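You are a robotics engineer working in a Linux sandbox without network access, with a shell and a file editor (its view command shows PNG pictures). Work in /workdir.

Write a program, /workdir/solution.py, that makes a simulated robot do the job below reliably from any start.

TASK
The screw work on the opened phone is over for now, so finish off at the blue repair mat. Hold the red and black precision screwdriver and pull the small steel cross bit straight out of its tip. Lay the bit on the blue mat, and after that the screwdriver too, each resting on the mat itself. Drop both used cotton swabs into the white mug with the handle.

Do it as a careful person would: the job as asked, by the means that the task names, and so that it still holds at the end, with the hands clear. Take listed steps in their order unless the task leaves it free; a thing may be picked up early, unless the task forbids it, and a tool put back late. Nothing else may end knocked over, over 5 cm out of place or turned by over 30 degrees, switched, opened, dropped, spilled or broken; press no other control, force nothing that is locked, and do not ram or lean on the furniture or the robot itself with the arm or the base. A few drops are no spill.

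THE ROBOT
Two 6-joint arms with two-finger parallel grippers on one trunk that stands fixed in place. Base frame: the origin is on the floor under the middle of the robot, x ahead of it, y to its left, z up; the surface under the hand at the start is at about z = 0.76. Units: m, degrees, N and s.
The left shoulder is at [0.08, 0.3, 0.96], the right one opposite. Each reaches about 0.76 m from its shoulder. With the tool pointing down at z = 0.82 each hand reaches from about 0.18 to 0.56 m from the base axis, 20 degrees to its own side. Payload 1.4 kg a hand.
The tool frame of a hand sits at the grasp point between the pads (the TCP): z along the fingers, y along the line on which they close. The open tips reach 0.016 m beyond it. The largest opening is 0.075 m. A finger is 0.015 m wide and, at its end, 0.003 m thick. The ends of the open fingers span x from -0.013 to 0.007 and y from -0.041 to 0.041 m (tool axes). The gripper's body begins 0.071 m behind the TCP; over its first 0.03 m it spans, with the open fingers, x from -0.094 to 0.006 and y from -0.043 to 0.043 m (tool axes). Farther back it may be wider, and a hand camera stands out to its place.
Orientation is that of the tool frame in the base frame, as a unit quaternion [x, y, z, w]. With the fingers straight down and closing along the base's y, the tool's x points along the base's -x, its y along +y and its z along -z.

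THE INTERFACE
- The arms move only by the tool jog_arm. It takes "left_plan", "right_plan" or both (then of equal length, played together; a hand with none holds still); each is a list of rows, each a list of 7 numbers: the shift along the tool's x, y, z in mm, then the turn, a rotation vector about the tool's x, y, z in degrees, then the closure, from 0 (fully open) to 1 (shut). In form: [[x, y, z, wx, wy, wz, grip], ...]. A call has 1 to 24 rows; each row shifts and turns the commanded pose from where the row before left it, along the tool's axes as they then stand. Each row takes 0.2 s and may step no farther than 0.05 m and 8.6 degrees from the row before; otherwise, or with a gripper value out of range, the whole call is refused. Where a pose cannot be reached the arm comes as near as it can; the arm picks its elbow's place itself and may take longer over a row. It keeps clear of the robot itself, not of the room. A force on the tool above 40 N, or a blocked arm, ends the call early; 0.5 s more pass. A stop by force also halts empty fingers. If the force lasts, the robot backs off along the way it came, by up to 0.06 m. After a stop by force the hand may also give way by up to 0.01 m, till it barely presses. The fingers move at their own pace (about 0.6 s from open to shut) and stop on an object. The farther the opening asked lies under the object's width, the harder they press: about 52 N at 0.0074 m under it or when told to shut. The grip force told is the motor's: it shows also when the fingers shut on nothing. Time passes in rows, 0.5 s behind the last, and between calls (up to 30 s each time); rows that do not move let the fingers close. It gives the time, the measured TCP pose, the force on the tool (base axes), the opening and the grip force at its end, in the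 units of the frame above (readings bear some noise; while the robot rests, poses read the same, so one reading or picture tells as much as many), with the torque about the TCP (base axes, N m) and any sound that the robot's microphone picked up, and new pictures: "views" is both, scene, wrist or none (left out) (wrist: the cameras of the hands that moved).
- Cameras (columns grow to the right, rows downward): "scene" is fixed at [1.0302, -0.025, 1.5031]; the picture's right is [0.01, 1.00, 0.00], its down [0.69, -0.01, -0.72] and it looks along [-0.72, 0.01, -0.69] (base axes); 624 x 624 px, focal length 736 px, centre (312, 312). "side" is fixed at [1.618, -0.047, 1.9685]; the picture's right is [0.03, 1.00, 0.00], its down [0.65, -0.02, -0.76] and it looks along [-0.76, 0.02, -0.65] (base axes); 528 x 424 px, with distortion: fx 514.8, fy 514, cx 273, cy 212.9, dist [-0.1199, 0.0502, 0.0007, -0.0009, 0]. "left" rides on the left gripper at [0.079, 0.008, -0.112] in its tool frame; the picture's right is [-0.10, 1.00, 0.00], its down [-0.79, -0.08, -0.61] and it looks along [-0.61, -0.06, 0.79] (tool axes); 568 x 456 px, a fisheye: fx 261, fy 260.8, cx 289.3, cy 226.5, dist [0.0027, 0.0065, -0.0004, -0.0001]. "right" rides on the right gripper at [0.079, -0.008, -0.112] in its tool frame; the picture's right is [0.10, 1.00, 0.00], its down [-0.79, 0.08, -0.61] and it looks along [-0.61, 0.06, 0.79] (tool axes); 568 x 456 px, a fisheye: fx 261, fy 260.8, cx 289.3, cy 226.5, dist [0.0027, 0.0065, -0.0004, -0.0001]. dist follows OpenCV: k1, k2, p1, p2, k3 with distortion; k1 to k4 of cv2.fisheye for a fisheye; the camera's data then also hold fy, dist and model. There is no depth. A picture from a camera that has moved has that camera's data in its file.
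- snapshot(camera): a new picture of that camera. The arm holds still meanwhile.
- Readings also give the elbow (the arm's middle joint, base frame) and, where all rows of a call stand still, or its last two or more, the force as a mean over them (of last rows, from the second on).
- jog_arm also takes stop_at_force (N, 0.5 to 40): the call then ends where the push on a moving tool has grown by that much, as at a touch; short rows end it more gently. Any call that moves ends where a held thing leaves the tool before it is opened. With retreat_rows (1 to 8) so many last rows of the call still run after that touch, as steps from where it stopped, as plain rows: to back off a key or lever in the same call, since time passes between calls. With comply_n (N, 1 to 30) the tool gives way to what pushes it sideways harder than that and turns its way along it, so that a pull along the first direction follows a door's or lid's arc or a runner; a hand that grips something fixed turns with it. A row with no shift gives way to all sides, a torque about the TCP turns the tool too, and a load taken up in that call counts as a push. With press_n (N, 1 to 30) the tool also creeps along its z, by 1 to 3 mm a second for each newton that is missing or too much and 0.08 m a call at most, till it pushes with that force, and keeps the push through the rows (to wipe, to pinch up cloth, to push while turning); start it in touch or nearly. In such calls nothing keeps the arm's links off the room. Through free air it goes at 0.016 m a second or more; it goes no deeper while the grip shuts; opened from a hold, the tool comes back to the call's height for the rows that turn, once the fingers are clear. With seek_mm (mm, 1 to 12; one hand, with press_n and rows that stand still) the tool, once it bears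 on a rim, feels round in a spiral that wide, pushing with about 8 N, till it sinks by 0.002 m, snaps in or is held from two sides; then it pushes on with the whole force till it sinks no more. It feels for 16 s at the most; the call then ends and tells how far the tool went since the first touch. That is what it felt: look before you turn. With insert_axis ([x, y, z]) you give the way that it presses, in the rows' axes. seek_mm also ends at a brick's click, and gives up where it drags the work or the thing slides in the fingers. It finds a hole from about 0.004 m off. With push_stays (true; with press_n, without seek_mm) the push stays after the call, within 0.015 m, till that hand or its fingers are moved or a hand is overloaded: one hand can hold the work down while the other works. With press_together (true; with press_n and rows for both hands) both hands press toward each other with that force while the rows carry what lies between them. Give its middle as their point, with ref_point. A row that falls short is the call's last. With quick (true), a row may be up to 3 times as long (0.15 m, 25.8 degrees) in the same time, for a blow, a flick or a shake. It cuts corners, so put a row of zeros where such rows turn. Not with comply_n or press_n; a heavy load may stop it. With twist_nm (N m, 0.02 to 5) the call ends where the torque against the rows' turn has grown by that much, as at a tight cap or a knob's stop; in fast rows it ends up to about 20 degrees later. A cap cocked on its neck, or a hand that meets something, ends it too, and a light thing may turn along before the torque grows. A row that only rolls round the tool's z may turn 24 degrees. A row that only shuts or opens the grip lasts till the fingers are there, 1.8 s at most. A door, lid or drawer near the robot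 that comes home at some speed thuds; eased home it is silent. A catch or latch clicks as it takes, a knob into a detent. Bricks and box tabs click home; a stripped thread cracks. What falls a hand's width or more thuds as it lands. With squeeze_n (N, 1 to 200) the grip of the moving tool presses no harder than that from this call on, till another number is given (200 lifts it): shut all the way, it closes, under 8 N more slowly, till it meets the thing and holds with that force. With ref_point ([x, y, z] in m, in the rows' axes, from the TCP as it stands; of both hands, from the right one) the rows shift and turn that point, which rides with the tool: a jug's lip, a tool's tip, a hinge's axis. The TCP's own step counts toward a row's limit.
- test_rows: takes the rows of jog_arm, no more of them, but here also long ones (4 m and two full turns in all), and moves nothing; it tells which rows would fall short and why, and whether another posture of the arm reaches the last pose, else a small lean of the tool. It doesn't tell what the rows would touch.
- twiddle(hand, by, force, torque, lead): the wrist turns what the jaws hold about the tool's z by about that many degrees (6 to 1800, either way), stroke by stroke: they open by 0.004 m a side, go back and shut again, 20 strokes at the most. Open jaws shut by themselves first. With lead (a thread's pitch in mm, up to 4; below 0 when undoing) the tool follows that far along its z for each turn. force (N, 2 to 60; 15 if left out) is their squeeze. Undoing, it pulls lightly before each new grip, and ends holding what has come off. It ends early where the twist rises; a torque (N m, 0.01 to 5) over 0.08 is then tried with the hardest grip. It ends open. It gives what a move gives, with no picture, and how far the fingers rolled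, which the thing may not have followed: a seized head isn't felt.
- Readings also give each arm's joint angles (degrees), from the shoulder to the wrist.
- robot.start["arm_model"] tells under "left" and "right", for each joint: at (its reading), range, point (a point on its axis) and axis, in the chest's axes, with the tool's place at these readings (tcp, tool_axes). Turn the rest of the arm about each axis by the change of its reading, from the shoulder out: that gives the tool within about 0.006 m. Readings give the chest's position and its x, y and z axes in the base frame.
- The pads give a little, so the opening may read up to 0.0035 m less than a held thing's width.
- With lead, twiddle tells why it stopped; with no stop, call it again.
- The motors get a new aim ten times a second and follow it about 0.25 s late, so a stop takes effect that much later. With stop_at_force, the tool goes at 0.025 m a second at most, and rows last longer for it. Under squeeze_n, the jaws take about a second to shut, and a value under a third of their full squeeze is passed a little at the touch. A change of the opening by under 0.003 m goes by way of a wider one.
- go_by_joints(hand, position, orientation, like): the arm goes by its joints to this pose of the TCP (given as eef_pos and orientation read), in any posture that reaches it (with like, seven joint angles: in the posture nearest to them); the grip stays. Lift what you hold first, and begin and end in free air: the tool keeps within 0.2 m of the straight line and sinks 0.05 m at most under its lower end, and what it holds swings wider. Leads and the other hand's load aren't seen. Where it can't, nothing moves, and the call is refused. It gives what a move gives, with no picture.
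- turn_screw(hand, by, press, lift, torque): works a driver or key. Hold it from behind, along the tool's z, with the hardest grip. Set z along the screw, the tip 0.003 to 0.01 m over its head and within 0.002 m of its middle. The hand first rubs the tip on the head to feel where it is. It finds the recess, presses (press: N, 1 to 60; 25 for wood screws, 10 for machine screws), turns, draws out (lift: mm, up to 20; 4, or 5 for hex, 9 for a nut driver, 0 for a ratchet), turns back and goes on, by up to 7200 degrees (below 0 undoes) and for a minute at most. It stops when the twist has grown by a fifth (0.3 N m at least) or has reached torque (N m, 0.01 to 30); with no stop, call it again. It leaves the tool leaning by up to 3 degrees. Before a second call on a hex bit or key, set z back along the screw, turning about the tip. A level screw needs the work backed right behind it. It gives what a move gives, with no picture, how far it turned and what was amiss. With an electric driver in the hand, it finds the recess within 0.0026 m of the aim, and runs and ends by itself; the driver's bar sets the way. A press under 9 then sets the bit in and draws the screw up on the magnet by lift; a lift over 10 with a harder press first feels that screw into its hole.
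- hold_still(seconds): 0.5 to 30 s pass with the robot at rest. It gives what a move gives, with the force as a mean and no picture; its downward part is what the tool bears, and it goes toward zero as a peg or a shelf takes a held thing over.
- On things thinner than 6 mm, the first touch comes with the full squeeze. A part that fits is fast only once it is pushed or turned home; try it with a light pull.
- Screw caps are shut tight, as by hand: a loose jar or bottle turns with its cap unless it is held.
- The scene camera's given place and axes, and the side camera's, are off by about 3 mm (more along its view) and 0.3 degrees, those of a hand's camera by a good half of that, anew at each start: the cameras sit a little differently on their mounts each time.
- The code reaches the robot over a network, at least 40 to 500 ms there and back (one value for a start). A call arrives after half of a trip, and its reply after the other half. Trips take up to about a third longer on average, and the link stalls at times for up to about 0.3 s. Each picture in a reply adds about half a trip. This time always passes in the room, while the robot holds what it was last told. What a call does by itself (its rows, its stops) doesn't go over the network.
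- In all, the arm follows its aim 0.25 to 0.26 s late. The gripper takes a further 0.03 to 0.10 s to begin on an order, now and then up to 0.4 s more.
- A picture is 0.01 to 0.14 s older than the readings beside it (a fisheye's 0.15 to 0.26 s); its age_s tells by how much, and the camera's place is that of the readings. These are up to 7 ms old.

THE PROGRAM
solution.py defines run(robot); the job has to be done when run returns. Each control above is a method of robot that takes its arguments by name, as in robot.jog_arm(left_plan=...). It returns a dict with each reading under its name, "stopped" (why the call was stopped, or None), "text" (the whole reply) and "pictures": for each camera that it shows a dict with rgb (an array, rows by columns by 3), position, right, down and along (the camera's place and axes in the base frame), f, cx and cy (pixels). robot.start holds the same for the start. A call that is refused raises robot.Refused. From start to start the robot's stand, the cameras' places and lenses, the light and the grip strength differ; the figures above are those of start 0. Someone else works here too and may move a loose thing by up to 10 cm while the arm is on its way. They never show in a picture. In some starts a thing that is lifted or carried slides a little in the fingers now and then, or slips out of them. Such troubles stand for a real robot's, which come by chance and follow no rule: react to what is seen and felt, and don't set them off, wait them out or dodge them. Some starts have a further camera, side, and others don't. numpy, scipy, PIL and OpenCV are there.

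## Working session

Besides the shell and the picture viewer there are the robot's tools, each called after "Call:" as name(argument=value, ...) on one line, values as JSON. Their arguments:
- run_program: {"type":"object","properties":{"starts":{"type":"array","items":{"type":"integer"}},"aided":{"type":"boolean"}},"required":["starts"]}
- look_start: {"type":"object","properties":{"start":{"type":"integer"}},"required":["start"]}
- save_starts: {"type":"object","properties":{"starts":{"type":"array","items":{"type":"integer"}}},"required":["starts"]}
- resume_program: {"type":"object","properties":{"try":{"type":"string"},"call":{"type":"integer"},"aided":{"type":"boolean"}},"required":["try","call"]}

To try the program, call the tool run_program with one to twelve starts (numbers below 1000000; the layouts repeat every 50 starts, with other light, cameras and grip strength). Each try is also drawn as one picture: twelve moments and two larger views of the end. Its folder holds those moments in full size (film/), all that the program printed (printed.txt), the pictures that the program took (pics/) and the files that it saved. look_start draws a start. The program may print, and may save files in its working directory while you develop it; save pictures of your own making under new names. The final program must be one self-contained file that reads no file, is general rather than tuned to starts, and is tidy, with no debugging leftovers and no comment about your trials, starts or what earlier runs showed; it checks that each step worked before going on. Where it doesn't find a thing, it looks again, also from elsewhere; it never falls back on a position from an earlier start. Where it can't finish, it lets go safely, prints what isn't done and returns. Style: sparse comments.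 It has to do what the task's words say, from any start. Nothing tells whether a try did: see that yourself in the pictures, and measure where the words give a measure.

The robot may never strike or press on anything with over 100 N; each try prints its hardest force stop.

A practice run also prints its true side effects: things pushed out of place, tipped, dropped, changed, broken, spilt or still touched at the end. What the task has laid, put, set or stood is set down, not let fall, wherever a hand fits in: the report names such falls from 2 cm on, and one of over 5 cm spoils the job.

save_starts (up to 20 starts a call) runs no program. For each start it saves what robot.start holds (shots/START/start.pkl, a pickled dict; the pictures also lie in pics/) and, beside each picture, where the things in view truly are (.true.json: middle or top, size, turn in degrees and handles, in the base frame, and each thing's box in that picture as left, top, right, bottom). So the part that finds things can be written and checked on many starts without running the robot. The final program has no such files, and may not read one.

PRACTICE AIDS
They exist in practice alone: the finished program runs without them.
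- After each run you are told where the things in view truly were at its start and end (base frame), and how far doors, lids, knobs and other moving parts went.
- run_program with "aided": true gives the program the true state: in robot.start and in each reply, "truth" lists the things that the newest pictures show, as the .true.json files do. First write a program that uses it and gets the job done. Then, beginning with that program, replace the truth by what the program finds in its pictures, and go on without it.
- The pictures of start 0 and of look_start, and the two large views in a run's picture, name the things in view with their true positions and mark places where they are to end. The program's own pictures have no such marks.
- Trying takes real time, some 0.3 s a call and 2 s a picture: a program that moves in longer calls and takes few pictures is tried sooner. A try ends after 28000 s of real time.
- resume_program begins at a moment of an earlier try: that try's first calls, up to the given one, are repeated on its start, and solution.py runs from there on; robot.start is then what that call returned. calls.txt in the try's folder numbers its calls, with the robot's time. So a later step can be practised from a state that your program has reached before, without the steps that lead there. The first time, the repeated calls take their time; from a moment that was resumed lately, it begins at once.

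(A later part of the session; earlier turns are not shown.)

Call:
run_program(starts=[20,21,22,24], aided=true)

```text
start 20: the program ran to its end; ended at 872 s after 361 calls; force stops 0; side effects: none; picture: runs/013_start20/film.png
truly, at the start (base frame, m): precision screwdriver middle [0.277, -0.216, 0.772], turned 10.0 degrees; silicone repair mat middle [0.418, 0.028, 0.763], turned -90.0 degrees; used cotton swab middle [0.459, 0.037, 0.765], turned -69.0 degrees; mug middle [0.658, 0.004, 0.808], turned -90.0 degrees; used cotton swab middle [0.42, 0.099, 0.765], turned 147.0 degrees; plastic spacer frame middle [0.395, 0.338, 0.857], turned -100.0 degrees; foam pad case lid middle [0.378, 0.345, 0.851], turned to -0.0 degrees (shut 0.0, open 170.0); pry pick case lid middle [0.382, 0.361, 0.873], turned to -0.0 degrees (shut 0.0, open 170.0); pry pick case middle [0.382, 0.361, 0.862], turned -109.0 degrees; pry pick middle [0.36, 0.348, 0.855], turned -80.0 degrees; black foam pad middle [0.378, 0.345, 0.837], turned -109.0 degrees; foam pad case middle [0.378, 0.345, 0.84], turned -109.0 degrees; pry pick middle [0.412, 0.389, 0.855], turned -10.0 degrees; pry pick middle [0.365, 0.387, 0.855], turned 60.0 degrees; multimeter box lid middle [0.348, 0.389, 0.83], turned to -0.0 degrees (shut 0.0, open 150.0); black extension lead middle [0.451, -0.278, 0.765]
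truly, at the end (base frame, m): precision screwdriver middle [0.277, -0.216, 0.772], turned 10.0 degrees; silicone repair mat middle [0.418, 0.028, 0.763], turned -90.0 degrees; used cotton swab middle [0.671, 0.011, 0.801], turned -27.0 degrees; mug middle [0.658, 0.004, 0.808], turned -90.0 degrees; used cotton swab middle [0.666, 0.012, 0.802], turned 154.0 degrees; pry pick case lid middle [0.382, 0.361, 0.873], turned to -0.0 degrees (shut 0.0, open 170.0); plastic spacer frame middle [0.395, 0.338, 0.857], turned -100.0 degrees; pry pick case middle [0.382, 0.361, 0.862], turned -109.0 degrees; foam pad case lid middle [0.378, 0.345, 0.851], turned to -0.0 degrees (shut 0.0, open 170.0); pry pick middle [0.36, 0.348, 0.855], turned -80.0 degrees; black foam pad middle [0.378, 0.345, 0.837], turned -109.0 degrees; pry pick middle [0.412, 0.389, 0.855], turned -10.0 degrees; foam pad case middle [0.378, 0.345, 0.84], turned -109.0 degrees; multimeter box lid middle [0.348, 0.389, 0.83], turned to -0.0 degrees (shut 0.0, open 150.0); solder paste box middle [0.487, 0.351, 0.815], turned -81.0 degrees; black extension lead middle [0.451, -0.278, 0.765]
truly, parts that move: foam pad case lid turns from 0 (shut) to 170 (open) degrees: -0 at the start, -0 to -0 on the way, -0 at the end; pry pick case lid turns from 0 (shut) to 170 (open) degrees: -0 at the start, -0 to -0 on the way, -0 at the end; multimeter box lid turns from 0 (shut) to 150 (open) degrees: -0 at the start, -0 to -0 on the way, -0 at the end; screwdriver swivel cap turns from 0 (shut) to 360 (open) degrees: 0 at the start, 0 to 0 on the way, 0 at the end; tweezer leaf turns from 3 (shut) to 0 (open) degrees: 3.2 at the start, 3.2 to 3.2 on the way, 3.2 at the end; battery plug turns from 0 (shut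) to 80 (open) degrees: -0 at the start, -0 to -0 on the way, -0 at the end
drop_swabs: ~
drop_swabs: ~
drop_swabs: ~
drop_swabs: a swab is not to be seen
drop_swabs: a swab is not to be seen
drop_swabs: a swab is not to be seen
drop_swabs: a swab is not to be seen
drop_swabs: a swab is not to be seen
drop_swabs: a swab is not to be seen
drop_swabs: a swab is not to be seen
drop_swabs: a swab is not to be seen
drop_swabs: a swab is not to be seen
drop_swabs: a swab is not to be seen
drop_swabs: a swab is not to be seen
False 1

start 21: the program ran to its end; ended at 866 s after 359 calls; force stops 0; side effects: none; picture: runs/013_start21/film.png
truly, at the start (base frame, m): precision screwdriver middle [0.327, -0.166, 0.772], turned 10.0 degrees; silicone repair mat middle [0.468, 0.078, 0.763], turned -90.0 degrees; used cotton swab middle [0.509, 0.087, 0.765], turned -69.0 degrees; mug middle [0.708, 0.054, 0.808], turned -90.0 degrees; used cotton swab middle [0.47, 0.149, 0.765], turned 147.0 degrees; pry pick middle [0.41, 0.398, 0.855], turned -80.0 degrees; plastic spacer frame middle [0.445, 0.388, 0.857], turned -100.0 degrees; foam pad case lid middle [0.428, 0.395, 0.851], turned to -0.0 degrees (shut 0.0, open 170.0); black foam pad middle [0.428, 0.395, 0.837], turned -109.0 degrees; foam pad case middle [0.428, 0.395, 0.84], turned -109.0 degrees; pry pick case lid middle [0.432, 0.411, 0.873], turned to -0.0 degrees (shut 0.0, open 170.0); pry pick case middle [0.432, 0.411, 0.862], turned -109.0 degrees; thin black cable middle [0.373, -0.25, 0.763]; cracker middle [0.471, -0.365, 0.789], turned -133.0 degrees; cracker middle [0.47, -0.362, 0.784], turned -129.0 degrees; plate middle [0.447, -0.368, 0.774], turned -90.0 degrees
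truly, at the end (base frame, m): precision screwdriver middle [0.327, -0.166, 0.772], turned 10.0 degrees; silicone repair mat middle [0.468, 0.078, 0.763], turned -90.0 degrees; used cotton swab middle [0.72, 0.069, 0.799], turned -15.0 degrees; mug middle [0.708, 0.054, 0.808], turned -90.0 degrees; used cotton swab middle [0.716, 0.066, 0.798], turned 158.0 degrees; plastic spacer frame middle [0.445, 0.388, 0.857], turned -100.0 degrees; pry pick middle [0.41, 0.398, 0.855], turned -80.0 degrees; foam pad case lid middle [0.428, 0.395, 0.851], turned to -0.0 degrees (shut 0.0, open 170.0); pry pick case lid middle [0.432, 0.411, 0.873], turned to -0.0 degrees (shut 0.0, open 170.0); pry pick case middle [0.432, 0.411, 0.862], turned -109.0 degrees; black foam pad middle [0.428, 0.395, 0.837], turned -109.0 degrees; foam pad case middle [0.428, 0.395, 0.84], turned -109.0 degrees; pry pick middle [0.415, 0.437, 0.855], turned 60.0 degrees; cracker middle [0.471, -0.365, 0.789], turned -133.0 degrees; pry pick middle [0.462, 0.439, 0.855], turned -10.0 degrees; cracker middle [0.47, -0.362, 0.784], turned -129.0 degrees
truly, parts that move: foam pad case lid turns from 0 (shut) to 170 (open) degrees: -0 at the start, -0 to -0 on the way, -0 at the end; pry pick case lid turns from 0 (shut) to 170 (open) degrees: -0 at the start, -0 to -0 on the way, -0 at the end; tweezer leaf turns from 3 (shut) to 0 (open) degrees: 3.2 at the start, 3.2 to 3.2 on the way, 3.2 at the end; battery plug turns from 0 (shut) to 80 (open) degrees: -0 at the start, -0 to -0 on the way, -0 at the end; screwdriver swivel cap turns from 0 (shut) to 360 (open) degrees: 0 at the start, 0 to 0 on the way, 0 at the end; multimeter box lid turns from 0 (shut) to 150 (open) degrees: -0 at the start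, -0 to -0 on the way, -0 at the end
drop_swabs: ~
drop_swabs: ~
drop_swabs: ~
drop_swabs: a swab is not to be seen
drop_swabs: a swab is not to be seen
drop_swabs: a swab is not to be seen
drop_swabs: a swab is not to be seen
drop_swabs: a swab is not to be seen
drop_swabs: a swab is not to be seen
drop_swabs: a swab is not to be seen
drop_swabs: a swab is not to be seen
drop_swabs: a swab is not to be seen
drop_swabs: a swab is not to be seen
drop_swabs: a swab is not to be seen
False 1

start 22: the program ran to its end; ended at 315 s after 174 calls; force stops 0; side effects: none; picture: runs/013_start22/film.png
truly, at the start (base frame, m): precision screwdriver middle [0.227, -0.216, 0.772], turned 10.0 degrees; silicone repair mat middle [0.368, 0.028, 0.763], turned -90.0 degrees; used cotton swab middle [0.409, 0.037, 0.765], turned -69.0 degrees; mug middle [0.608, 0.004, 0.808], turned -90.0 degrees; used cotton swab middle [0.37, 0.099, 0.765], turned 147.0 degrees; plastic spacer frame middle [0.345, 0.338, 0.857], turned -100.0 degrees; foam pad case lid middle [0.328, 0.345, 0.851], turned to -0.0 degrees (shut 0.0, open 170.0); pry pick case lid middle [0.332, 0.361, 0.873], turned to -0.0 degrees (shut 0.0, open 170.0); pry pick case middle [0.332, 0.361, 0.862], turned -109.0 degrees; solder paste box middle [0.437, 0.351, 0.815], turned -81.0 degrees; black foam pad middle [0.328, 0.345, 0.837], turned -109.0 degrees; foam pad case middle [0.328, 0.345, 0.84], turned -109.0 degrees; pry pick middle [0.362, 0.389, 0.855], turned -10.0 degrees; pry pick middle [0.31, 0.348, 0.855], turned -80.0 degrees; pry pick middle [0.315, 0.387, 0.855], turned 60.0 degrees; black extension lead middle [0.401, -0.278, 0.765]
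truly, at the end (base frame, m): precision screwdriver middle [0.227, -0.216, 0.772], turned 10.0 degrees; silicone repair mat middle [0.368, 0.028, 0.763], turned -90.0 degrees; used cotton swab middle [0.616, 0.009, 0.8], turned -27.0 degrees; mug middle [0.608, 0.004, 0.808], turned -90.0 degrees; used cotton swab middle [0.621, 0.017, 0.801], turned 151.0 degrees; plastic spacer frame middle [0.345, 0.338, 0.857], turned -100.0 degrees; pry pick case lid middle [0.332, 0.361, 0.873], turned to -0.0 degrees (shut 0.0, open 170.0); foam pad case lid middle [0.328, 0.345, 0.851], turned to -0.0 degrees (shut 0.0, open 170.0); pry pick case middle [0.332, 0.361, 0.862], turned -109.0 degrees; pry pick middle [0.362, 0.389, 0.855], turned -10.0 degrees; black foam pad middle [0.328, 0.345, 0.837], turned -109.0 degrees; foam pad case middle [0.328, 0.345, 0.84], turned -109.0 degrees; pry pick middle [0.31, 0.348, 0.855], turned -80.0 degrees; solder paste box middle [0.437, 0.351, 0.815], turned -81.0 degrees; pry pick middle [0.315, 0.387, 0.855], turned 60.0 degrees; tool case lid middle [0.455, 0.39, 0.801], turned to -0.0 degrees (shut 0.0, open 110.0)
truly, parts that move: foam pad case lid turns from 0 (shut) to 170 (open) degrees: -0 at the start, -0 to -0 on the way, -0 at the end; pry pick case lid turns from 0 (shut) to 170 (open) degrees: -0 at the start, -0 to -0 on the way, -0 at the end; tool case lid turns from 0 (shut) to 110 (open) degrees: -0 at the start, -0 to -0 on the way, -0 at the end; tweezer leaf turns from 3 (shut) to 0 (open) degrees: 3.2 at the start, 3.2 to 3.2 on the way, 3.2 at the end; battery plug turns from 0 (shut) to 80 (open) degrees: -0 at the start, -0 to -0 on the way, -0 at the end; screwdriver swivel cap turns from 0 (shut)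 to 360 (open) degrees: 0 at the start, 0 to 0 on the way, 0 at the end; new battery plug turns from 0 (shut) to 80 (open) degrees: 80 at the start, 80 to 80 on the way, 80 at the end
drop_swabs: ~
drop_swabs: ~
drop_swabs: ~
drop_swabs: ~
drop_swabs: ~
True 2

start 24: the program ran to its end; ended at 517 s after 275 calls; force stops 1, the hardest at 40 N; side effects: none; picture: runs/013_start24/film.png
truly, at the start (base frame, m): precision screwdriver middle [0.277, -0.166, 0.772], turned 10.0 degrees; silicone repair mat middle [0.418, 0.078, 0.763], turned -90.0 degrees; used cotton swab middle [0.459, 0.087, 0.765], turned -69.0 degrees; mug middle [0.658, 0.054, 0.808], turned -90.0 degrees; used cotton swab middle [0.42, 0.149, 0.765], turned 147.0 degrees; pry pick middle [0.36, 0.398, 0.855], turned -80.0 degrees; wrapper scrap middle [0.439, -0.35, 0.791], turned -131.0 degrees; cracker middle [0.421, -0.365, 0.789], turned -133.0 degrees; cracker middle [0.42, -0.362, 0.784], turned -129.0 degrees; cracker middle [0.42, -0.36, 0.78], turned -131.0 degrees; foam pad case lid middle [0.378, 0.395, 0.851], turned to -0.0 degrees (shut 0.0, open 170.0); cracker middle [0.419, -0.357, 0.775], turned -134.0 degrees; plastic spacer frame middle [0.395, 0.388, 0.857], turned -100.0 degrees; cracker middle [0.419, -0.355, 0.771], turned -131.0 degrees; black foam pad middle [0.378, 0.395, 0.837], turned -109.0 degrees; foam pad case middle [0.378, 0.395, 0.84], turned -109.0 degrees
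truly, at the end (base frame, m): precision screwdriver middle [0.278, -0.165, 0.772], turned 9.0 degrees; silicone repair mat middle [0.417, 0.08, 0.763], turned -89.0 degrees; mug middle [0.658, 0.054, 0.808], turned -90.0 degrees; used cotton swab middle [0.509, 0.114, 0.767], turned 157.0 degrees; pry pick middle [0.36, 0.398, 0.855], turned -80.0 degrees; foam pad case lid middle [0.378, 0.395, 0.851], turned to -0.0 degrees (shut 0.0, open 170.0); plastic spacer frame middle [0.395, 0.388, 0.857], turned -100.0 degrees; pry pick case lid middle [0.382, 0.411, 0.873], turned to -0.0 degrees (shut 0.0, open 170.0); pry pick case middle [0.382, 0.411, 0.862], turned -109.0 degrees; black foam pad middle [0.378, 0.395, 0.837], turned -109.0 degrees; foam pad case middle [0.378, 0.395, 0.84], turned -109.0 degrees; wrapper scrap middle [0.439, -0.35, 0.791], turned -131.0 degrees; cracker middle [0.421, -0.365, 0.789], turned -133.0 degrees; cracker middle [0.42, -0.362, 0.784], turned -129.0 degrees; pry pick middle [0.365, 0.437, 0.855], turned 60.0 degrees; cracker middle [0.42, -0.36, 0.78], turned -131.0 degrees
truly, parts that move: foam pad case lid turns from 0 (shut) to 170 (open) degrees: -0 at the start, -0 to -0 on the way, -0 at the end; pry pick case lid turns from 0 (shut) to 170 (open) degrees: -0 at the start, -0 to -0 on the way, -0 at the end; tweezer leaf turns from 3 (shut) to 0 (open) degrees: 3.2 at the start, 3.2 to 3.2 on the way, 3.2 at the end; battery plug turns from 0 (shut) to 80 (open) degrees: -0 at the start, -0 to -0 on the way, -0 at the end; screwdriver swivel cap turns from 0 (shut) to 360 (open) degrees: 0 at the start, 0 to 0 on the way, 0 at the end; multimeter box lid turns from 0 (shut) to 150 (open) degrees: -0 at the start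, -0 to -0 on the way, -0 at the end
drop_swabs: ~
drop_swabs: ~
drop_swabs: ~
drop_swabs: stopped in row 2 (left hand): the force on the tool passed its limit at 40 N (the readings are from after the stop); the commanded pose is now the measured one
drop_swabs: ~
drop_swabs: stopped in row 8 (left hand): the held thing left the tool; the commanded pose is now the measured one
drop_swabs: stopped in row 6 (left hand): the held thing left the tool; the commanded pose is now the measured one
drop_swabs: ~
drop_swabs: stopped in row 7 (left hand): the held thing left the tool; the commanded pose is now the measured one
drop_swabs: stopped in row 7 (left hand): the held thing left the tool; the commanded pose is now the measured one
drop_swabs: stopped in row 6 (left hand): the held thing left the tool; the commanded pose is now the measured one
drop_swabs: stopped in row 5 (left hand): the held thing left the tool; the commanded pose is now the measured one
drop_swabs: stopped in row 5 (left hand): the held thing left the tool; the commanded pose is now the measured one
drop_swabs: stopped in row 7 (left hand): the held thing left the tool; the commanded pose is now the measured one
False 0
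```

```bash
cd /workdir && ls && wc -l src/*.py dev/*.py && cat build.sh && ls runs | tail -20
```

```text
build.sh
dev
ed.py
lib.py
mont.py
moved.py
pics
runs
shots
show.py
solution.py
src
start0
tmp
trace.py
  518 src/a_core.py
  293 src/b_see.py
  539 src/c_job.py
   51 dev/base0.py
   35 dev/cam0.py
   34 dev/e1.py
   48 dev/e2.py
   53 dev/e3.py
   23 dev/e4.py
   83 dev/e5.py
   65 dev/logwrap.py
   44 dev/reg0.py
   29 dev/slip.py
    8 dev/t_swab.py
 1823 total
cat src/a_core.py src/b_see.py src/c_job.py "$@" > solution.py; python3 -c "import solution" && wc -l solution.py; date
010_start12
010_start13
010_start14
010_start5
010_start6
010_start7
010_start8
010_start9
011_start13
011_start15
011_start7
011_start9
012_start20
012_start21
012_start22
012_start23
013_start20
013_start21
013_start22
013_start24
```

```bash
cd /workdir && cat src/a_core.py
```

```text
"""Pull the bit from the screwdriver, lay both on the mat, and drop the swabs into the mug.

The mat's moulded edges are the reference for every camera, and through the hand
cameras for the true pose of each hand. Units are metres and radians unless named.
"""
from contextlib import suppress
from itertools import chain, product
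from typing import NamedTuple

import cv2
import numpy as np
from scipy import ndimage
from scipy.optimize import least_squares
from scipy.spatial.transform import Rotation
from scipy.stats import theilslopes

MM = 0.001
DEG = np.pi / 180
UP = np.array([0.0, 0.0, 1.0])

DESK_Z = 0.76
FLOOR_Z = DESK_Z + 2.7 * MM
RIDGE_Z = DESK_Z + 6 * MM
CRUISE_Z = DESK_Z + 70 * MM

# The mat's outline and pockets: (x from, x to, y from, y to) in mm from its middle.
MAT_OUTLINE = (-150, 150, -224.5, 224.5)
MAT_POCKETS = (
    [(-144, 60.5, -171.5, 199.5), (68, 144, -171.5, -128.5), (68, 144, -123, -20),
     (68, 144, -14, 29), (84.5, 144, 36, 193.5), (66.5, 79, 36, 81)]
    + [(a, b, -218.5, -178) for a, b in
       ((-144, -101), (-95, -65.5), (-59, -39.5), (-34, -7), (-0.5, 18), (23.5, 144))]
    + [(66, 76, a, b) for a, b in
       ((88, 101), (106, 119), (124, 137), (142, 155), (160.5, 173), (179, 194))])
MAT_SCREW_GRID = (-72, 56, -168, -107)

FULL_OPENING = 75 * MM
TIP_Z = 16 * MM
TIP_FRONT = 5.6 * MM
TIP_BACK = -5.6 * MM
TIP_INSET = 2.2 * MM


class Trouble(Exception):
    """A step did not work out."""


# ---------------------------------------------------------------- geometry

def rot(vector):
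    return cv2.Rodrigues(np.asarray(vector, float))[0]


def rotvec(matrix):
    return Rotation.from_matrix(matrix).as_rotvec()


def norm(v):
    return float(np.linalg.norm(v))


def unit(v):
    return v / (np.linalg.norm(v, axis=-1, keepdims=True) + 1e-12)


def level(angle):
    return np.array([np.cos(angle), np.sin(angle), 0.0])


def bearing(v):
    return np.arctan2(v[1], v[0])


def at_height(point, z):
    return np.array([point[0], point[1], z])


def tool_axes(heading, pitch=0.0, roll=0.0):
    """Fingers down and the tool's -x toward heading; pitch swings the fingers that way."""
    return rot(UP * heading) @ rot([roll, 0, 0]) @ rot([0, -pitch, 0]) @ np.diag([-1.0, 1, -1])


def soften(error):
    return np.sign(error) * np.sqrt(np.log1p(error ** 2))


# ---------------------------------------------------------------- cameras

def sample(image, pixels):
    flat = np.asarray(pixels, np.float32).reshape(-1, 2)
    rows = np.pad(flat, ((0, 1024 - len(flat) % 1024), (0, 0))).reshape(-1, 1024, 2)
    values = cv2.remap(image, rows, None, cv2.INTER_LINEAR).reshape(-1, *image.shape[2:])
    return values[:len(flat)].reshape(np.shape(pixels)[:-1] + image.shape[2:])


def blueness(rgb):
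    return (rgb[..., 2] - rgb[..., 0]) / (rgb[..., 2] + rgb[..., 0] + 30)


def peaks(strength, least):
    """Rows whose greatest value is a clear peak, and the peaks' fractional columns."""
    best = strength.argmax(1)
    rows = np.flatnonzero((strength.max(1) > least) & (best > 0) & (best < strength.shape[1] - 1))
    before, top, after = (strength[rows, best[rows] + k] for k in (-1, 0, 1))
    shift = (before - after) / (2 * (before - 2 * top + after) - 1e-9)
    return rows, best[rows] + shift * (before * after != 0)


class View:
    def __init__(self, picture):
        self.rgb = cv2.GaussianBlur(np.asarray(picture["rgb"], np.float32), (0, 0), 0.6)
        self.place = np.array(picture["position"], float)
        axes = np.array([picture[k] for k in ("right", "down", "along")], float).T
        self.axes = Rotation.from_matrix(axes).as_matrix()
        self.focal = np.array([picture["f"], picture.get("fy", picture["f"])])
        self.centre = np.array([picture["cx"], picture["cy"]], float)
        self.fisheye = picture.get("model") == "fisheye"
        self.lens = [*picture.get("dist", [])[:4 if self.fisheye else 2][::-1], 1.0]
        self.registered = False

    def project(self, points):
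        local = (np.asarray(points) - self.place) @ self.axes
        radius = np.hypot(local[..., 0], local[..., 1]) + 1e-12
        angle = np.arctan2(radius, local[..., 2])
        if not self.fisheye:
            angle = np.tan(np.minimum(angle, 1.2))
        scale = angle * np.polyval(self.lens, angle ** 2) / radius
        return local[..., :2] * scale[..., None] * self.focal + self.centre

    def colours(self, points):
        return sample(self.rgb, self.project(points))

    def normals(self, points, along, outward):
        """Pixels of edge points, the edges' normals in the picture, and pixels per mm across."""
        pixels = self.project(points)
        tangent = unit(self.project(points + along * MM) - pixels)
        normal = np.stack([tangent[:, 1], -tangent[:, 0]], -1)
        scale = ((self.project(points + outward * MM) - pixels) * normal).sum(1)
        return pixels, normal * np.sign(scale)[:, None], abs(scale)


class Plan:
    """A level grid onto which pictures are rectified; rows run along x."""

    def __init__(self, middle, half, cell):
        self.cell = cell
        xs, ys = (middle[k] + np.arange(-half[k], half[k], cell) for k in (0, 1))
        self.points = np.stack(np.meshgrid(xs, ys, [middle[2]], indexing="ij"), -1)[:, :, 0]

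    def cells(self, points):
        return ((np.asarray(points) - self.points[0, 0]) / self.cell)[..., 1::-1]


def rectangle_edges(rectangles, trim):
    points, normals = [], []
    for box in rectangles:
        for side in range(4):
            axis = side // 2
            low, high = box[2 - 2 * axis], box[3 - 2 * axis]
            for s in np.linspace(low + trim, high - trim, max(2, int((high - low) / 4))):
                points.append([s, box[side], 0] if axis else [box[side], s, 0])
                normals.append(np.eye(3)[axis] * (1 if side % 2 else -1))
    return np.array(points) * MM, np.array(normals)


class Mat:
    def __init__(self, middle, yaw):
        self.middle, self.yaw, self.axes = at_height(middle, RIDGE_Z), yaw, rot(UP * yaw)
        points, normals = rectangle_edges([MAT_OUTLINE], 10)
        self.outline = self.world(points), normals @ self.axes.T
        points, normals = rectangle_edges(MAT_POCKETS, 3)
        self.ridges = self.world(points), -normals @ self.axes.T

    @classmethod
    def find(cls, views):
        plan = Plan([0.45, 0, RIDGE_Z], (0.4, 0.55), 3 * MM)
        seen = np.zeros(plan.points.shape[:2], bool)
        for view in views:
            rgb = view.colours(plan.points)
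            seen |= (blueness(rgb) > 0.35) & (rgb[..., 1] > 0.66 * rgb[..., 2])
        labels, count = ndimage.label(ndimage.binary_opening(seen, iterations=2))
        if not count:
            return None
        blob = plan.points[labels == np.bincount(labels.ravel())[1:].argmax() + 1]
        middle, size, angle = cv2.minAreaRect(blob[:, :2].astype(np.float32))
        yaw = (angle + 90 * (size[0] > size[1])) * DEG
        mats = [cls(middle, yaw + turn) for turn in (0, np.pi)]
        support = [mat.match(views[0], mat.middle, 0.015, 0.02)[1] for mat in mats]
        return mats[np.argmax(support)] if max(support) > 250 else None

    def world(self, local):
        return self.middle + np.asarray(local) @ self.axes.T

    def local(self, points):
        return (np.asarray(points) - self.middle) @ self.axes

    def inside(self, points, boxes, margin=0.0):
        x, y, _ = np.moveaxis(self.local(points) / MM, -1, 0)
        m = margin / MM
        return np.any([(x > a + m) & (x < b - m) & (y > c + m) & (y < d - m)
                       for a, b, c, d in boxes], 0)

    def height(self, points):
        return np.where(self.inside(points, MAT_POCKETS), FLOOR_Z,
                        np.where(self.inside(points, [MAT_OUTLINE]), RIDGE_Z, DESK_Z))

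    def edge_matches(self, view, reach, outer):
        points, outward = self.outline if outer else self.ridges
        if outer:
            wall_seen = ((view.place - points) * outward).sum(1) > 0
            points = points - np.outer(wall_seen, UP) * (RIDGE_Z - DESK_Z)
        pixels, normal, scale = view.normals(points, np.cross(UP, outward), outward)
        offsets = np.arange(-reach - 3, reach + 3.1, 0.5)
        rgb = sample(view.rgb, pixels[:, None] + normal[:, None] * offsets[:, None])
        before, beyond = blueness(rgb[:, :-12]), blueness(rgb[:, 12:])
        if outer:
            tone, fits = (rgb[..., 2] - rgb[..., 0]) / 8, (before > 0.25) & (beyond < -0.12)
        else:
            tone = np.log(rgb[..., 1] + rgb[..., 2] + 10) / 0.03
            fits = (before > 0.3) & (beyond > 0.3) & (scale > 0.35)[:, None]
        rows, columns = peaks((tone[:, 5:-7] - tone[:, 7:-5]) * fits, 1)
        found = pixels[rows] + normal[rows] * (columns / 2 - reach)[:, None]
        return points[rows], normal[rows], found

    def match(self, view, pivot, shift_sd, turn_sd, first_stage=2):
        """The camera pose that best fits the mat's edges, and how many edge points agree."""
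        trial = object.__new__(View)
        vars(trial).update(vars(view))

        def misfit(x, points, normal, found):
            turn = rot(x[3:] * turn_sd)
            trial.place = pivot + turn @ (view.place - pivot) + x[:3] * shift_sd
            trial.axes = turn @ view.axes
            return ((trial.project(points) - found) * normal).sum(1)

        x = np.zeros(6)
        stages = [(45, 0, 8), (25, 0, 3), (12, 0, 1.5), (6, 7, 1.5), (4, 4, 0.8), (3, 2.5, 0.5)]
        for outer, inner, spread in stages[first_stage:]:
            found = [self.edge_matches(trial, outer, True)]
            if inner:
                found.append(self.edge_matches(trial, inner, False))
            found = [np.concatenate(part) for part in zip(*found)]
            x = least_squares(lambda x: np.r_[soften(misfit(x, *found) / spread), x], x, xtol=1e-4).x
            error = misfit(x, *found)
        return (trial.place, trial.axes), int((abs(error) < 0.7).sum()), len(error)

    def register(self, view, pivot, shift_sd, turn_sd):
        matches = [self.match(view, pivot, shift_sd, turn_sd, stage) for stage in (4, 2, 0)]
        pose, agreeing, total = max(matches, key=lambda match: match[1])
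        view.registered = agreeing > max(130, 0.65 * total)
        if view.registered:
            view.place, view.axes = pose


def find_fingertip(view, pixel):
    """The end of a finger near this pixel, where it shows against plain mat."""
    steps = np.arange(-13, 13.1, 0.5)
    rgb = sample(view.rgb, pixel + np.stack(np.meshgrid(steps, steps), -1))
    tone = rgb[..., 2] - rgb[..., 0]
    ground = np.median(tone)
    if ground < 50 or rgb[..., 0].max() > 110:
        return None
    cover = np.clip((0.85 - tone / ground) / 0.7, 0, 1)
    labels, count = ndimage.label(cover > 0.25)
    if count != 1 or labels[0].any() or not labels[-1].any():
        return None
    width = cover.sum(1) / 2
    top = np.argmax(width > 1.5)
    if not 3 < top < len(steps) - 12 or not 6 < width[top + 10] < 11 or width[top - 3] > 0.6:
        return None
    row = np.interp(1.5, width[top - 1:top + 1], steps[top - 1:top + 1])
    return pixel + [np.average(steps, weights=cover[top:top + 3].sum(0)), row]


# ---------------------------------------------------------------- arms

class Chain:
    """An arm's kinematics, with a fitted model of how the hand truly lies."""

    # Joint offsets, sag per metre of lever, shift of the base, turn of the hand.
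    ERROR_SD = np.r_[np.array([1.5, 1.5, 2, 3, 3, 3]) * DEG, np.array([2, 3, 5, 5]) * DEG,
                     [0.025] * 3, [0.4 * DEG] * 3]

    def __init__(self, model, chest, chest_axes):
        self.used = [k for k, axis in enumerate(model["axis"]) if norm(axis) > 0.5]
        self.home = np.radians(model["at"])[self.used]
        self.low, self.high = np.radians(model["range"])[self.used].T
        self.low = self.low + np.array([4, 4, 45, 4, 4, 4]) * DEG  # keep the elbow bent
        self.high = self.high - 4 * DEG
        self.points = chest + np.array(model["point"])[self.used] @ chest_axes
        self.directions = unit(np.array(model["axis"])[self.used] @ chest_axes)
        self.tcp = chest + np.array(model["tcp"]) @ chest_axes
        self.axes = Rotation.from_matrix((np.array(model["tool_axes"]) @ chest_axes).T).as_matrix()
        self.errors = np.zeros(len(self.ERROR_SD))
        self.nearby = self.home, np.zeros(6)

    def forward(self, q):
        turn, shift, directions, points = np.eye(3), np.zeros(3), [], []
        for direction, point, angle in zip(self.directions, self.points, q - self.home):
            directions.append(turn @ direction)
            points.append(turn @ point + shift)
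            turn = turn @ rot(direction * angle)
            shift = points[-1] - turn @ point
        tcp = turn @ self.tcp + shift
        jacobian = np.c_[np.cross(directions, tcp - np.array(points)), directions].T
        return tcp, turn @ self.axes, jacobian

    def modelled(self, q):
        _, axes, jacobian = self.forward(q)
        levers = (jacobian[2] + np.cross(jacobian[3:].T, axes @ [-0.044, 0, -0.11])[:, 2])[1:5]
        e = self.errors
        tcp, axes, jacobian = self.forward(q + e[:6] + np.r_[0, levers * e[6:10], 0])
        gradient = np.c_[jacobian, jacobian[:, 1:5] * levers, np.eye(6)[:, :3], np.eye(6)[:, 3:] @ axes]
        return tcp + e[10:13], axes @ rot(e[13:]), gradient

    def true(self, q):
        tcp, axes, gradient = self.modelled(q)
        rest = self.nearby[1] * np.exp(-(norm(q - self.nearby[0]) / 0.7) ** 2)
        return tcp + rest[:3], rot(rest[3:]) @ axes, gradient[:, :6]

    def learn(self, sightings):
        weights = np.array([1 / MM] * 3 + [1 / (0.3 * DEG)] * 3)
        for rounds_left in (3, 2, 1, 0):
            rows, values = [np.diag(1 / self.ERROR_SD)], [-self.errors / self.ERROR_SD]
            for q, seen_tcp, seen_axes in sightings:
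                tcp, axes, gradient = self.modelled(q)
                self.nearby = q, np.r_[seen_tcp - tcp, rotvec(seen_axes @ axes.T)]
                trust = weights / np.hypot(1, norm(self.nearby[1] * weights) / 6 * (rounds_left < 3))
                rows.append(gradient * trust[:, None])
                values.append(self.nearby[1] * trust)
            if rounds_left:
                self.errors += np.linalg.lstsq(np.vstack(rows), np.hstack(values), rcond=None)[0]

    def solve(self, tcp, axes, q):
        """Joints that bring the true hand nearest to this pose, and by how much they miss it."""
        scale = np.array([1, 1, 1, 0.05, 0.05, 0.05])
        for _ in range(30):
            now, now_axes, jacobian = self.true(q)
            error = np.r_[tcp - now, rotvec(axes @ now_axes.T)] * scale
            jacobian = jacobian * scale[:, None]
            for _ in range(3):
                step = np.linalg.solve(jacobian.T @ jacobian + 1e-5 * np.eye(6), jacobian.T @ error)
                jacobian = jacobian * np.where(step > 0, q < self.high, q > self.low)
            before, q = q, np.clip(q + step / max(1, abs(step).max() / 0.5), self.low, self.high)
            if abs(q - before).max() < 2e-4:
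                break
        return q, norm(error)

    def strain(self, tcp, axes):
        """By how many degrees a pose crowds the joints' limits; infinite when out of reach."""
        q, miss = self.solve(tcp, axes, self.home)
        room = np.minimum(q - self.low, self.high - q) / DEG
        return np.maximum(0, np.array([6, 6, 14, 6, 6, 5]) - room).sum() if miss < 0.1 * MM else np.inf


class Arm:
    FRICTION = np.array([0.22, 0.85, 0.6, 0.4, 0.25, 0.3]) * DEG

    def __init__(self, robot, name, readings):
        self.robot, self.name, self.readings = robot, name, readings
        self.chain = Chain(readings["arm_model"][name], np.array(readings["chest position"]),
                           np.array(readings["chest axes"]))
        self.shoulder = self.chain.points[0]
        self.side = np.sign(self.shoulder[1])
        self.command = tcp, axes = self.read_pose()
        self.rest = tcp + 60 * MM * UP, axes
        self.closure = float(np.clip(1 - self.opening / FULL_OPENING, 0, 1))
        self.leads = np.array([self.FRICTION, self.FRICTION])
        view = View(readings["pictures"][name])
        self.mount = self.given_mount = axes.T @ (view.place - tcp)
        self.mount_axes = axes.T @ view.axes
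        self.sightings, self.fingertips = [], []

    @property
    def opening(self):
        return self.readings[self.name + "_opening"]

    @property
    def holding(self):
        return self.closure == 1 and self.opening > 0.35 * MM

    def read_pose(self):
        return (np.array(self.readings[self.name + "_eef_pos"]),
                Rotation.from_quat(self.readings[self.name + "_orientation"]).as_matrix())

    def joints(self):
        q = np.radians(self.readings[self.name + "_joint angles"])[self.chain.used]
        tcp, _, jacobian = self.chain.forward(q)
        return q + np.linalg.pinv(jacobian[:3]) @ (self.read_pose()[0] - tcp)

    def pose(self):
        return self.chain.true(self.joints())[:2]

    def locate(self, view, mat):
        """Put a hand picture in its true place, and learn from it where the hand is."""
        tcp, axes = self.pose()
        view.axes = axes @ self.mount_axes
        self.fit_mount(view, tcp, axes)
        mat.register(view, tcp, 6 * MM, 0.06 if len(self.sightings) < 3 else 0.02)
        if view.registered:
            self.sightings.append((self.joints(), view.place, view.axes @ self.mount_axes.T))
            del self.sightings[20:-15]
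            self.chain.learn([(q, place - a @ self.mount, a) for q, place, a in self.sightings])
        return view

    def fit_mount(self, view, tcp, axes):
        def project(mount, tips):
            view.place = tcp + axes @ mount
            return view.project(tcp + tips @ axes.T)

        if self.opening > 8 * MM and self.closure < 1:
            for side in (-1, 1):
                tip = np.array([TIP_FRONT, side * (self.opening / 2 + TIP_INSET), TIP_Z])
                found = find_fingertip(view, project(self.mount, tip))
                if found is not None:
                    self.fingertips.append((tip, found))
        if self.fingertips:
            tips, pixels = map(np.array, zip(*self.fingertips))
            self.mount = least_squares(
                lambda m: np.r_[soften((project(m, tips) - pixels).ravel() / 0.5),
                                (m - self.given_mount) / (1.5 * MM)], self.mount, x_scale=MM).x
        view.place = tcp + axes @ self.mount

    def play(self, poses, **options):
        for batch in np.array_split(np.arange(len(poses)), -(-len(poses) // 24)):
            rows, last = [], self.command
            for tcp, axes in (poses[k] for k in batch):
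                row = np.r_[(tcp - last[0]) @ last[1] / MM, rotvec(last[1].T @ axes) / DEG]
                rows.append([*map(float, row), self.closure])
                last = tcp, axes
            reply = self.robot.jog_arm(**{self.name + "_plan": rows}, **options)
            self.readings.update(reply)
            self.command = self.read_pose() if reply["stopped"] else last
            if reply["stopped"]:
                raise Trouble(reply["stopped"])

    def follow(self, path, learn):
        """Play a path of joint angles, leading each moving joint by what its friction takes."""
        aims = []
        for before, q in zip(path, path[1:]):
            going = np.clip((q - before) * (len(path) - 1) / (0.04 * DEG), -1, 1)
            aims.append(q + going * np.where(going > 0, *self.leads))
        self.play([self.chain.forward(q)[:2] for q in (*aims, aims[-1], path[-1])])
        if learn:
            short = (path[-1] - self.joints()) * np.trunc(going)
            stuck = short > 0.7 * abs(path[-1] - path[0])
            change = np.clip(0.5 * short + 0.1 * stuck * self.FRICTION, -0.25 * DEG, 0.25 * DEG)
            self.leads[(going < 0).astype(int), np.arange(6)] += change
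            self.leads = np.clip(self.leads, -self.FRICTION, 3 * self.FRICTION)

    def move(self, tcp, axes=None, step=0.03, touching=False, roughly=False):
        """Bring the true hand along a straight line to a pose."""
        start = self.joints()
        origin, origin_axes, _ = self.chain.true(start)
        axes = origin_axes if axes is None else axes
        goal, miss = self.chain.solve(tcp, axes, start)
        if miss > 2.5 * MM:
            other = self.chain.solve(tcp, axes, self.chain.home)
            goal, miss = other if other[1] < miss / 2 else (goal, miss)
        if miss > 2.5 * MM and not roughly:
            raise Trouble(f"a pose is out of the {self.name} arm's reach")
        between = [self.chain.forward(q)[1] for q in np.linspace(start, goal, 9)]
        turn = 8 * max(norm(rotvec(a.T @ b)) for a, b in zip(between, between[1:]))
        count = int(np.ceil(max(norm(tcp - origin) / step, turn / (6 * DEG), 1)))
        path = [start]
        for share in np.cumsum([0.5] + [1] * (count - 1) + [0.4, 0.1]) / count:
            q = start + share * (goal - start)
            path.append(self.chain.solve(origin + share * (tcp - origin), self.chain.true(q)[1], q)[0])
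        self.follow(path, learn=not touching)

    def rise(self, z, step=0.03):
        tcp = self.pose()[0]
        if tcp[2] < z - 4 * MM:
            self.move(at_height(tcp, z), step=step, roughly=True)

    def travel(self, tcp, axes):
        """Go up, across and down to a pose."""
        now, now_axes = self.pose()
        if norm((tcp - now)[:2]) > 25 * MM or norm(rotvec(axes @ now_axes.T)) > 25 * DEG:
            z = max(now[2], tcp[2], CRUISE_Z)
            self.rise(z)
            if z > tcp[2] + 15 * MM:
                self.move(at_height(tcp, z), axes, roughly=True)
        self.move(tcp, axes, step=0.02, roughly=True)

    def settle(self, tcp, tolerance_mm):
        """Nudge single joints until the hand is within tolerance (tool axes) of a point."""
        tolerance = np.array(tolerance_mm) * MM
        for _ in range(6):
            q = self.joints()
            now, axes, jacobian = self.chain.true(q)
            error = (tcp - now) @ axes / tolerance
            if abs(error).max() < 1:
                break
            effect = (jacobian[:3].T @ axes / tolerance).T
            self.follow([q, q + fewest_joints(effect, error, self.FRICTION)], learn=True)

    def open(self, width):
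        self.closure = float(1 - width / FULL_OPENING)
        self.play([self.command] * 2)

    def shut(self, force):
        self.closure = 1.0
        self.play([self.command] * 2, squeeze_n=force)


def fewest_joints(effect, error, friction):
    """The joint step that removes most of an error while disturbing few, smooth joints."""
    options = []
    for code in range(1, 32):
        chosen = [k for k in range(5) if code >> k & 1]
        part = effect[:, chosen]
        step = np.zeros(6)
        step[chosen] = np.linalg.solve(part.T @ part + np.eye(len(chosen)) / (1.5 * DEG) ** 2,
                                       part.T @ error)
        scatter = ((part * 0.12 * friction[chosen]) ** 2).sum()
        options.append((norm(effect @ step - error) ** 2 + scatter + norm(step / (1.5 * DEG)) ** 2, step))
    return min(options, key=lambda option: option[0])[1]
```

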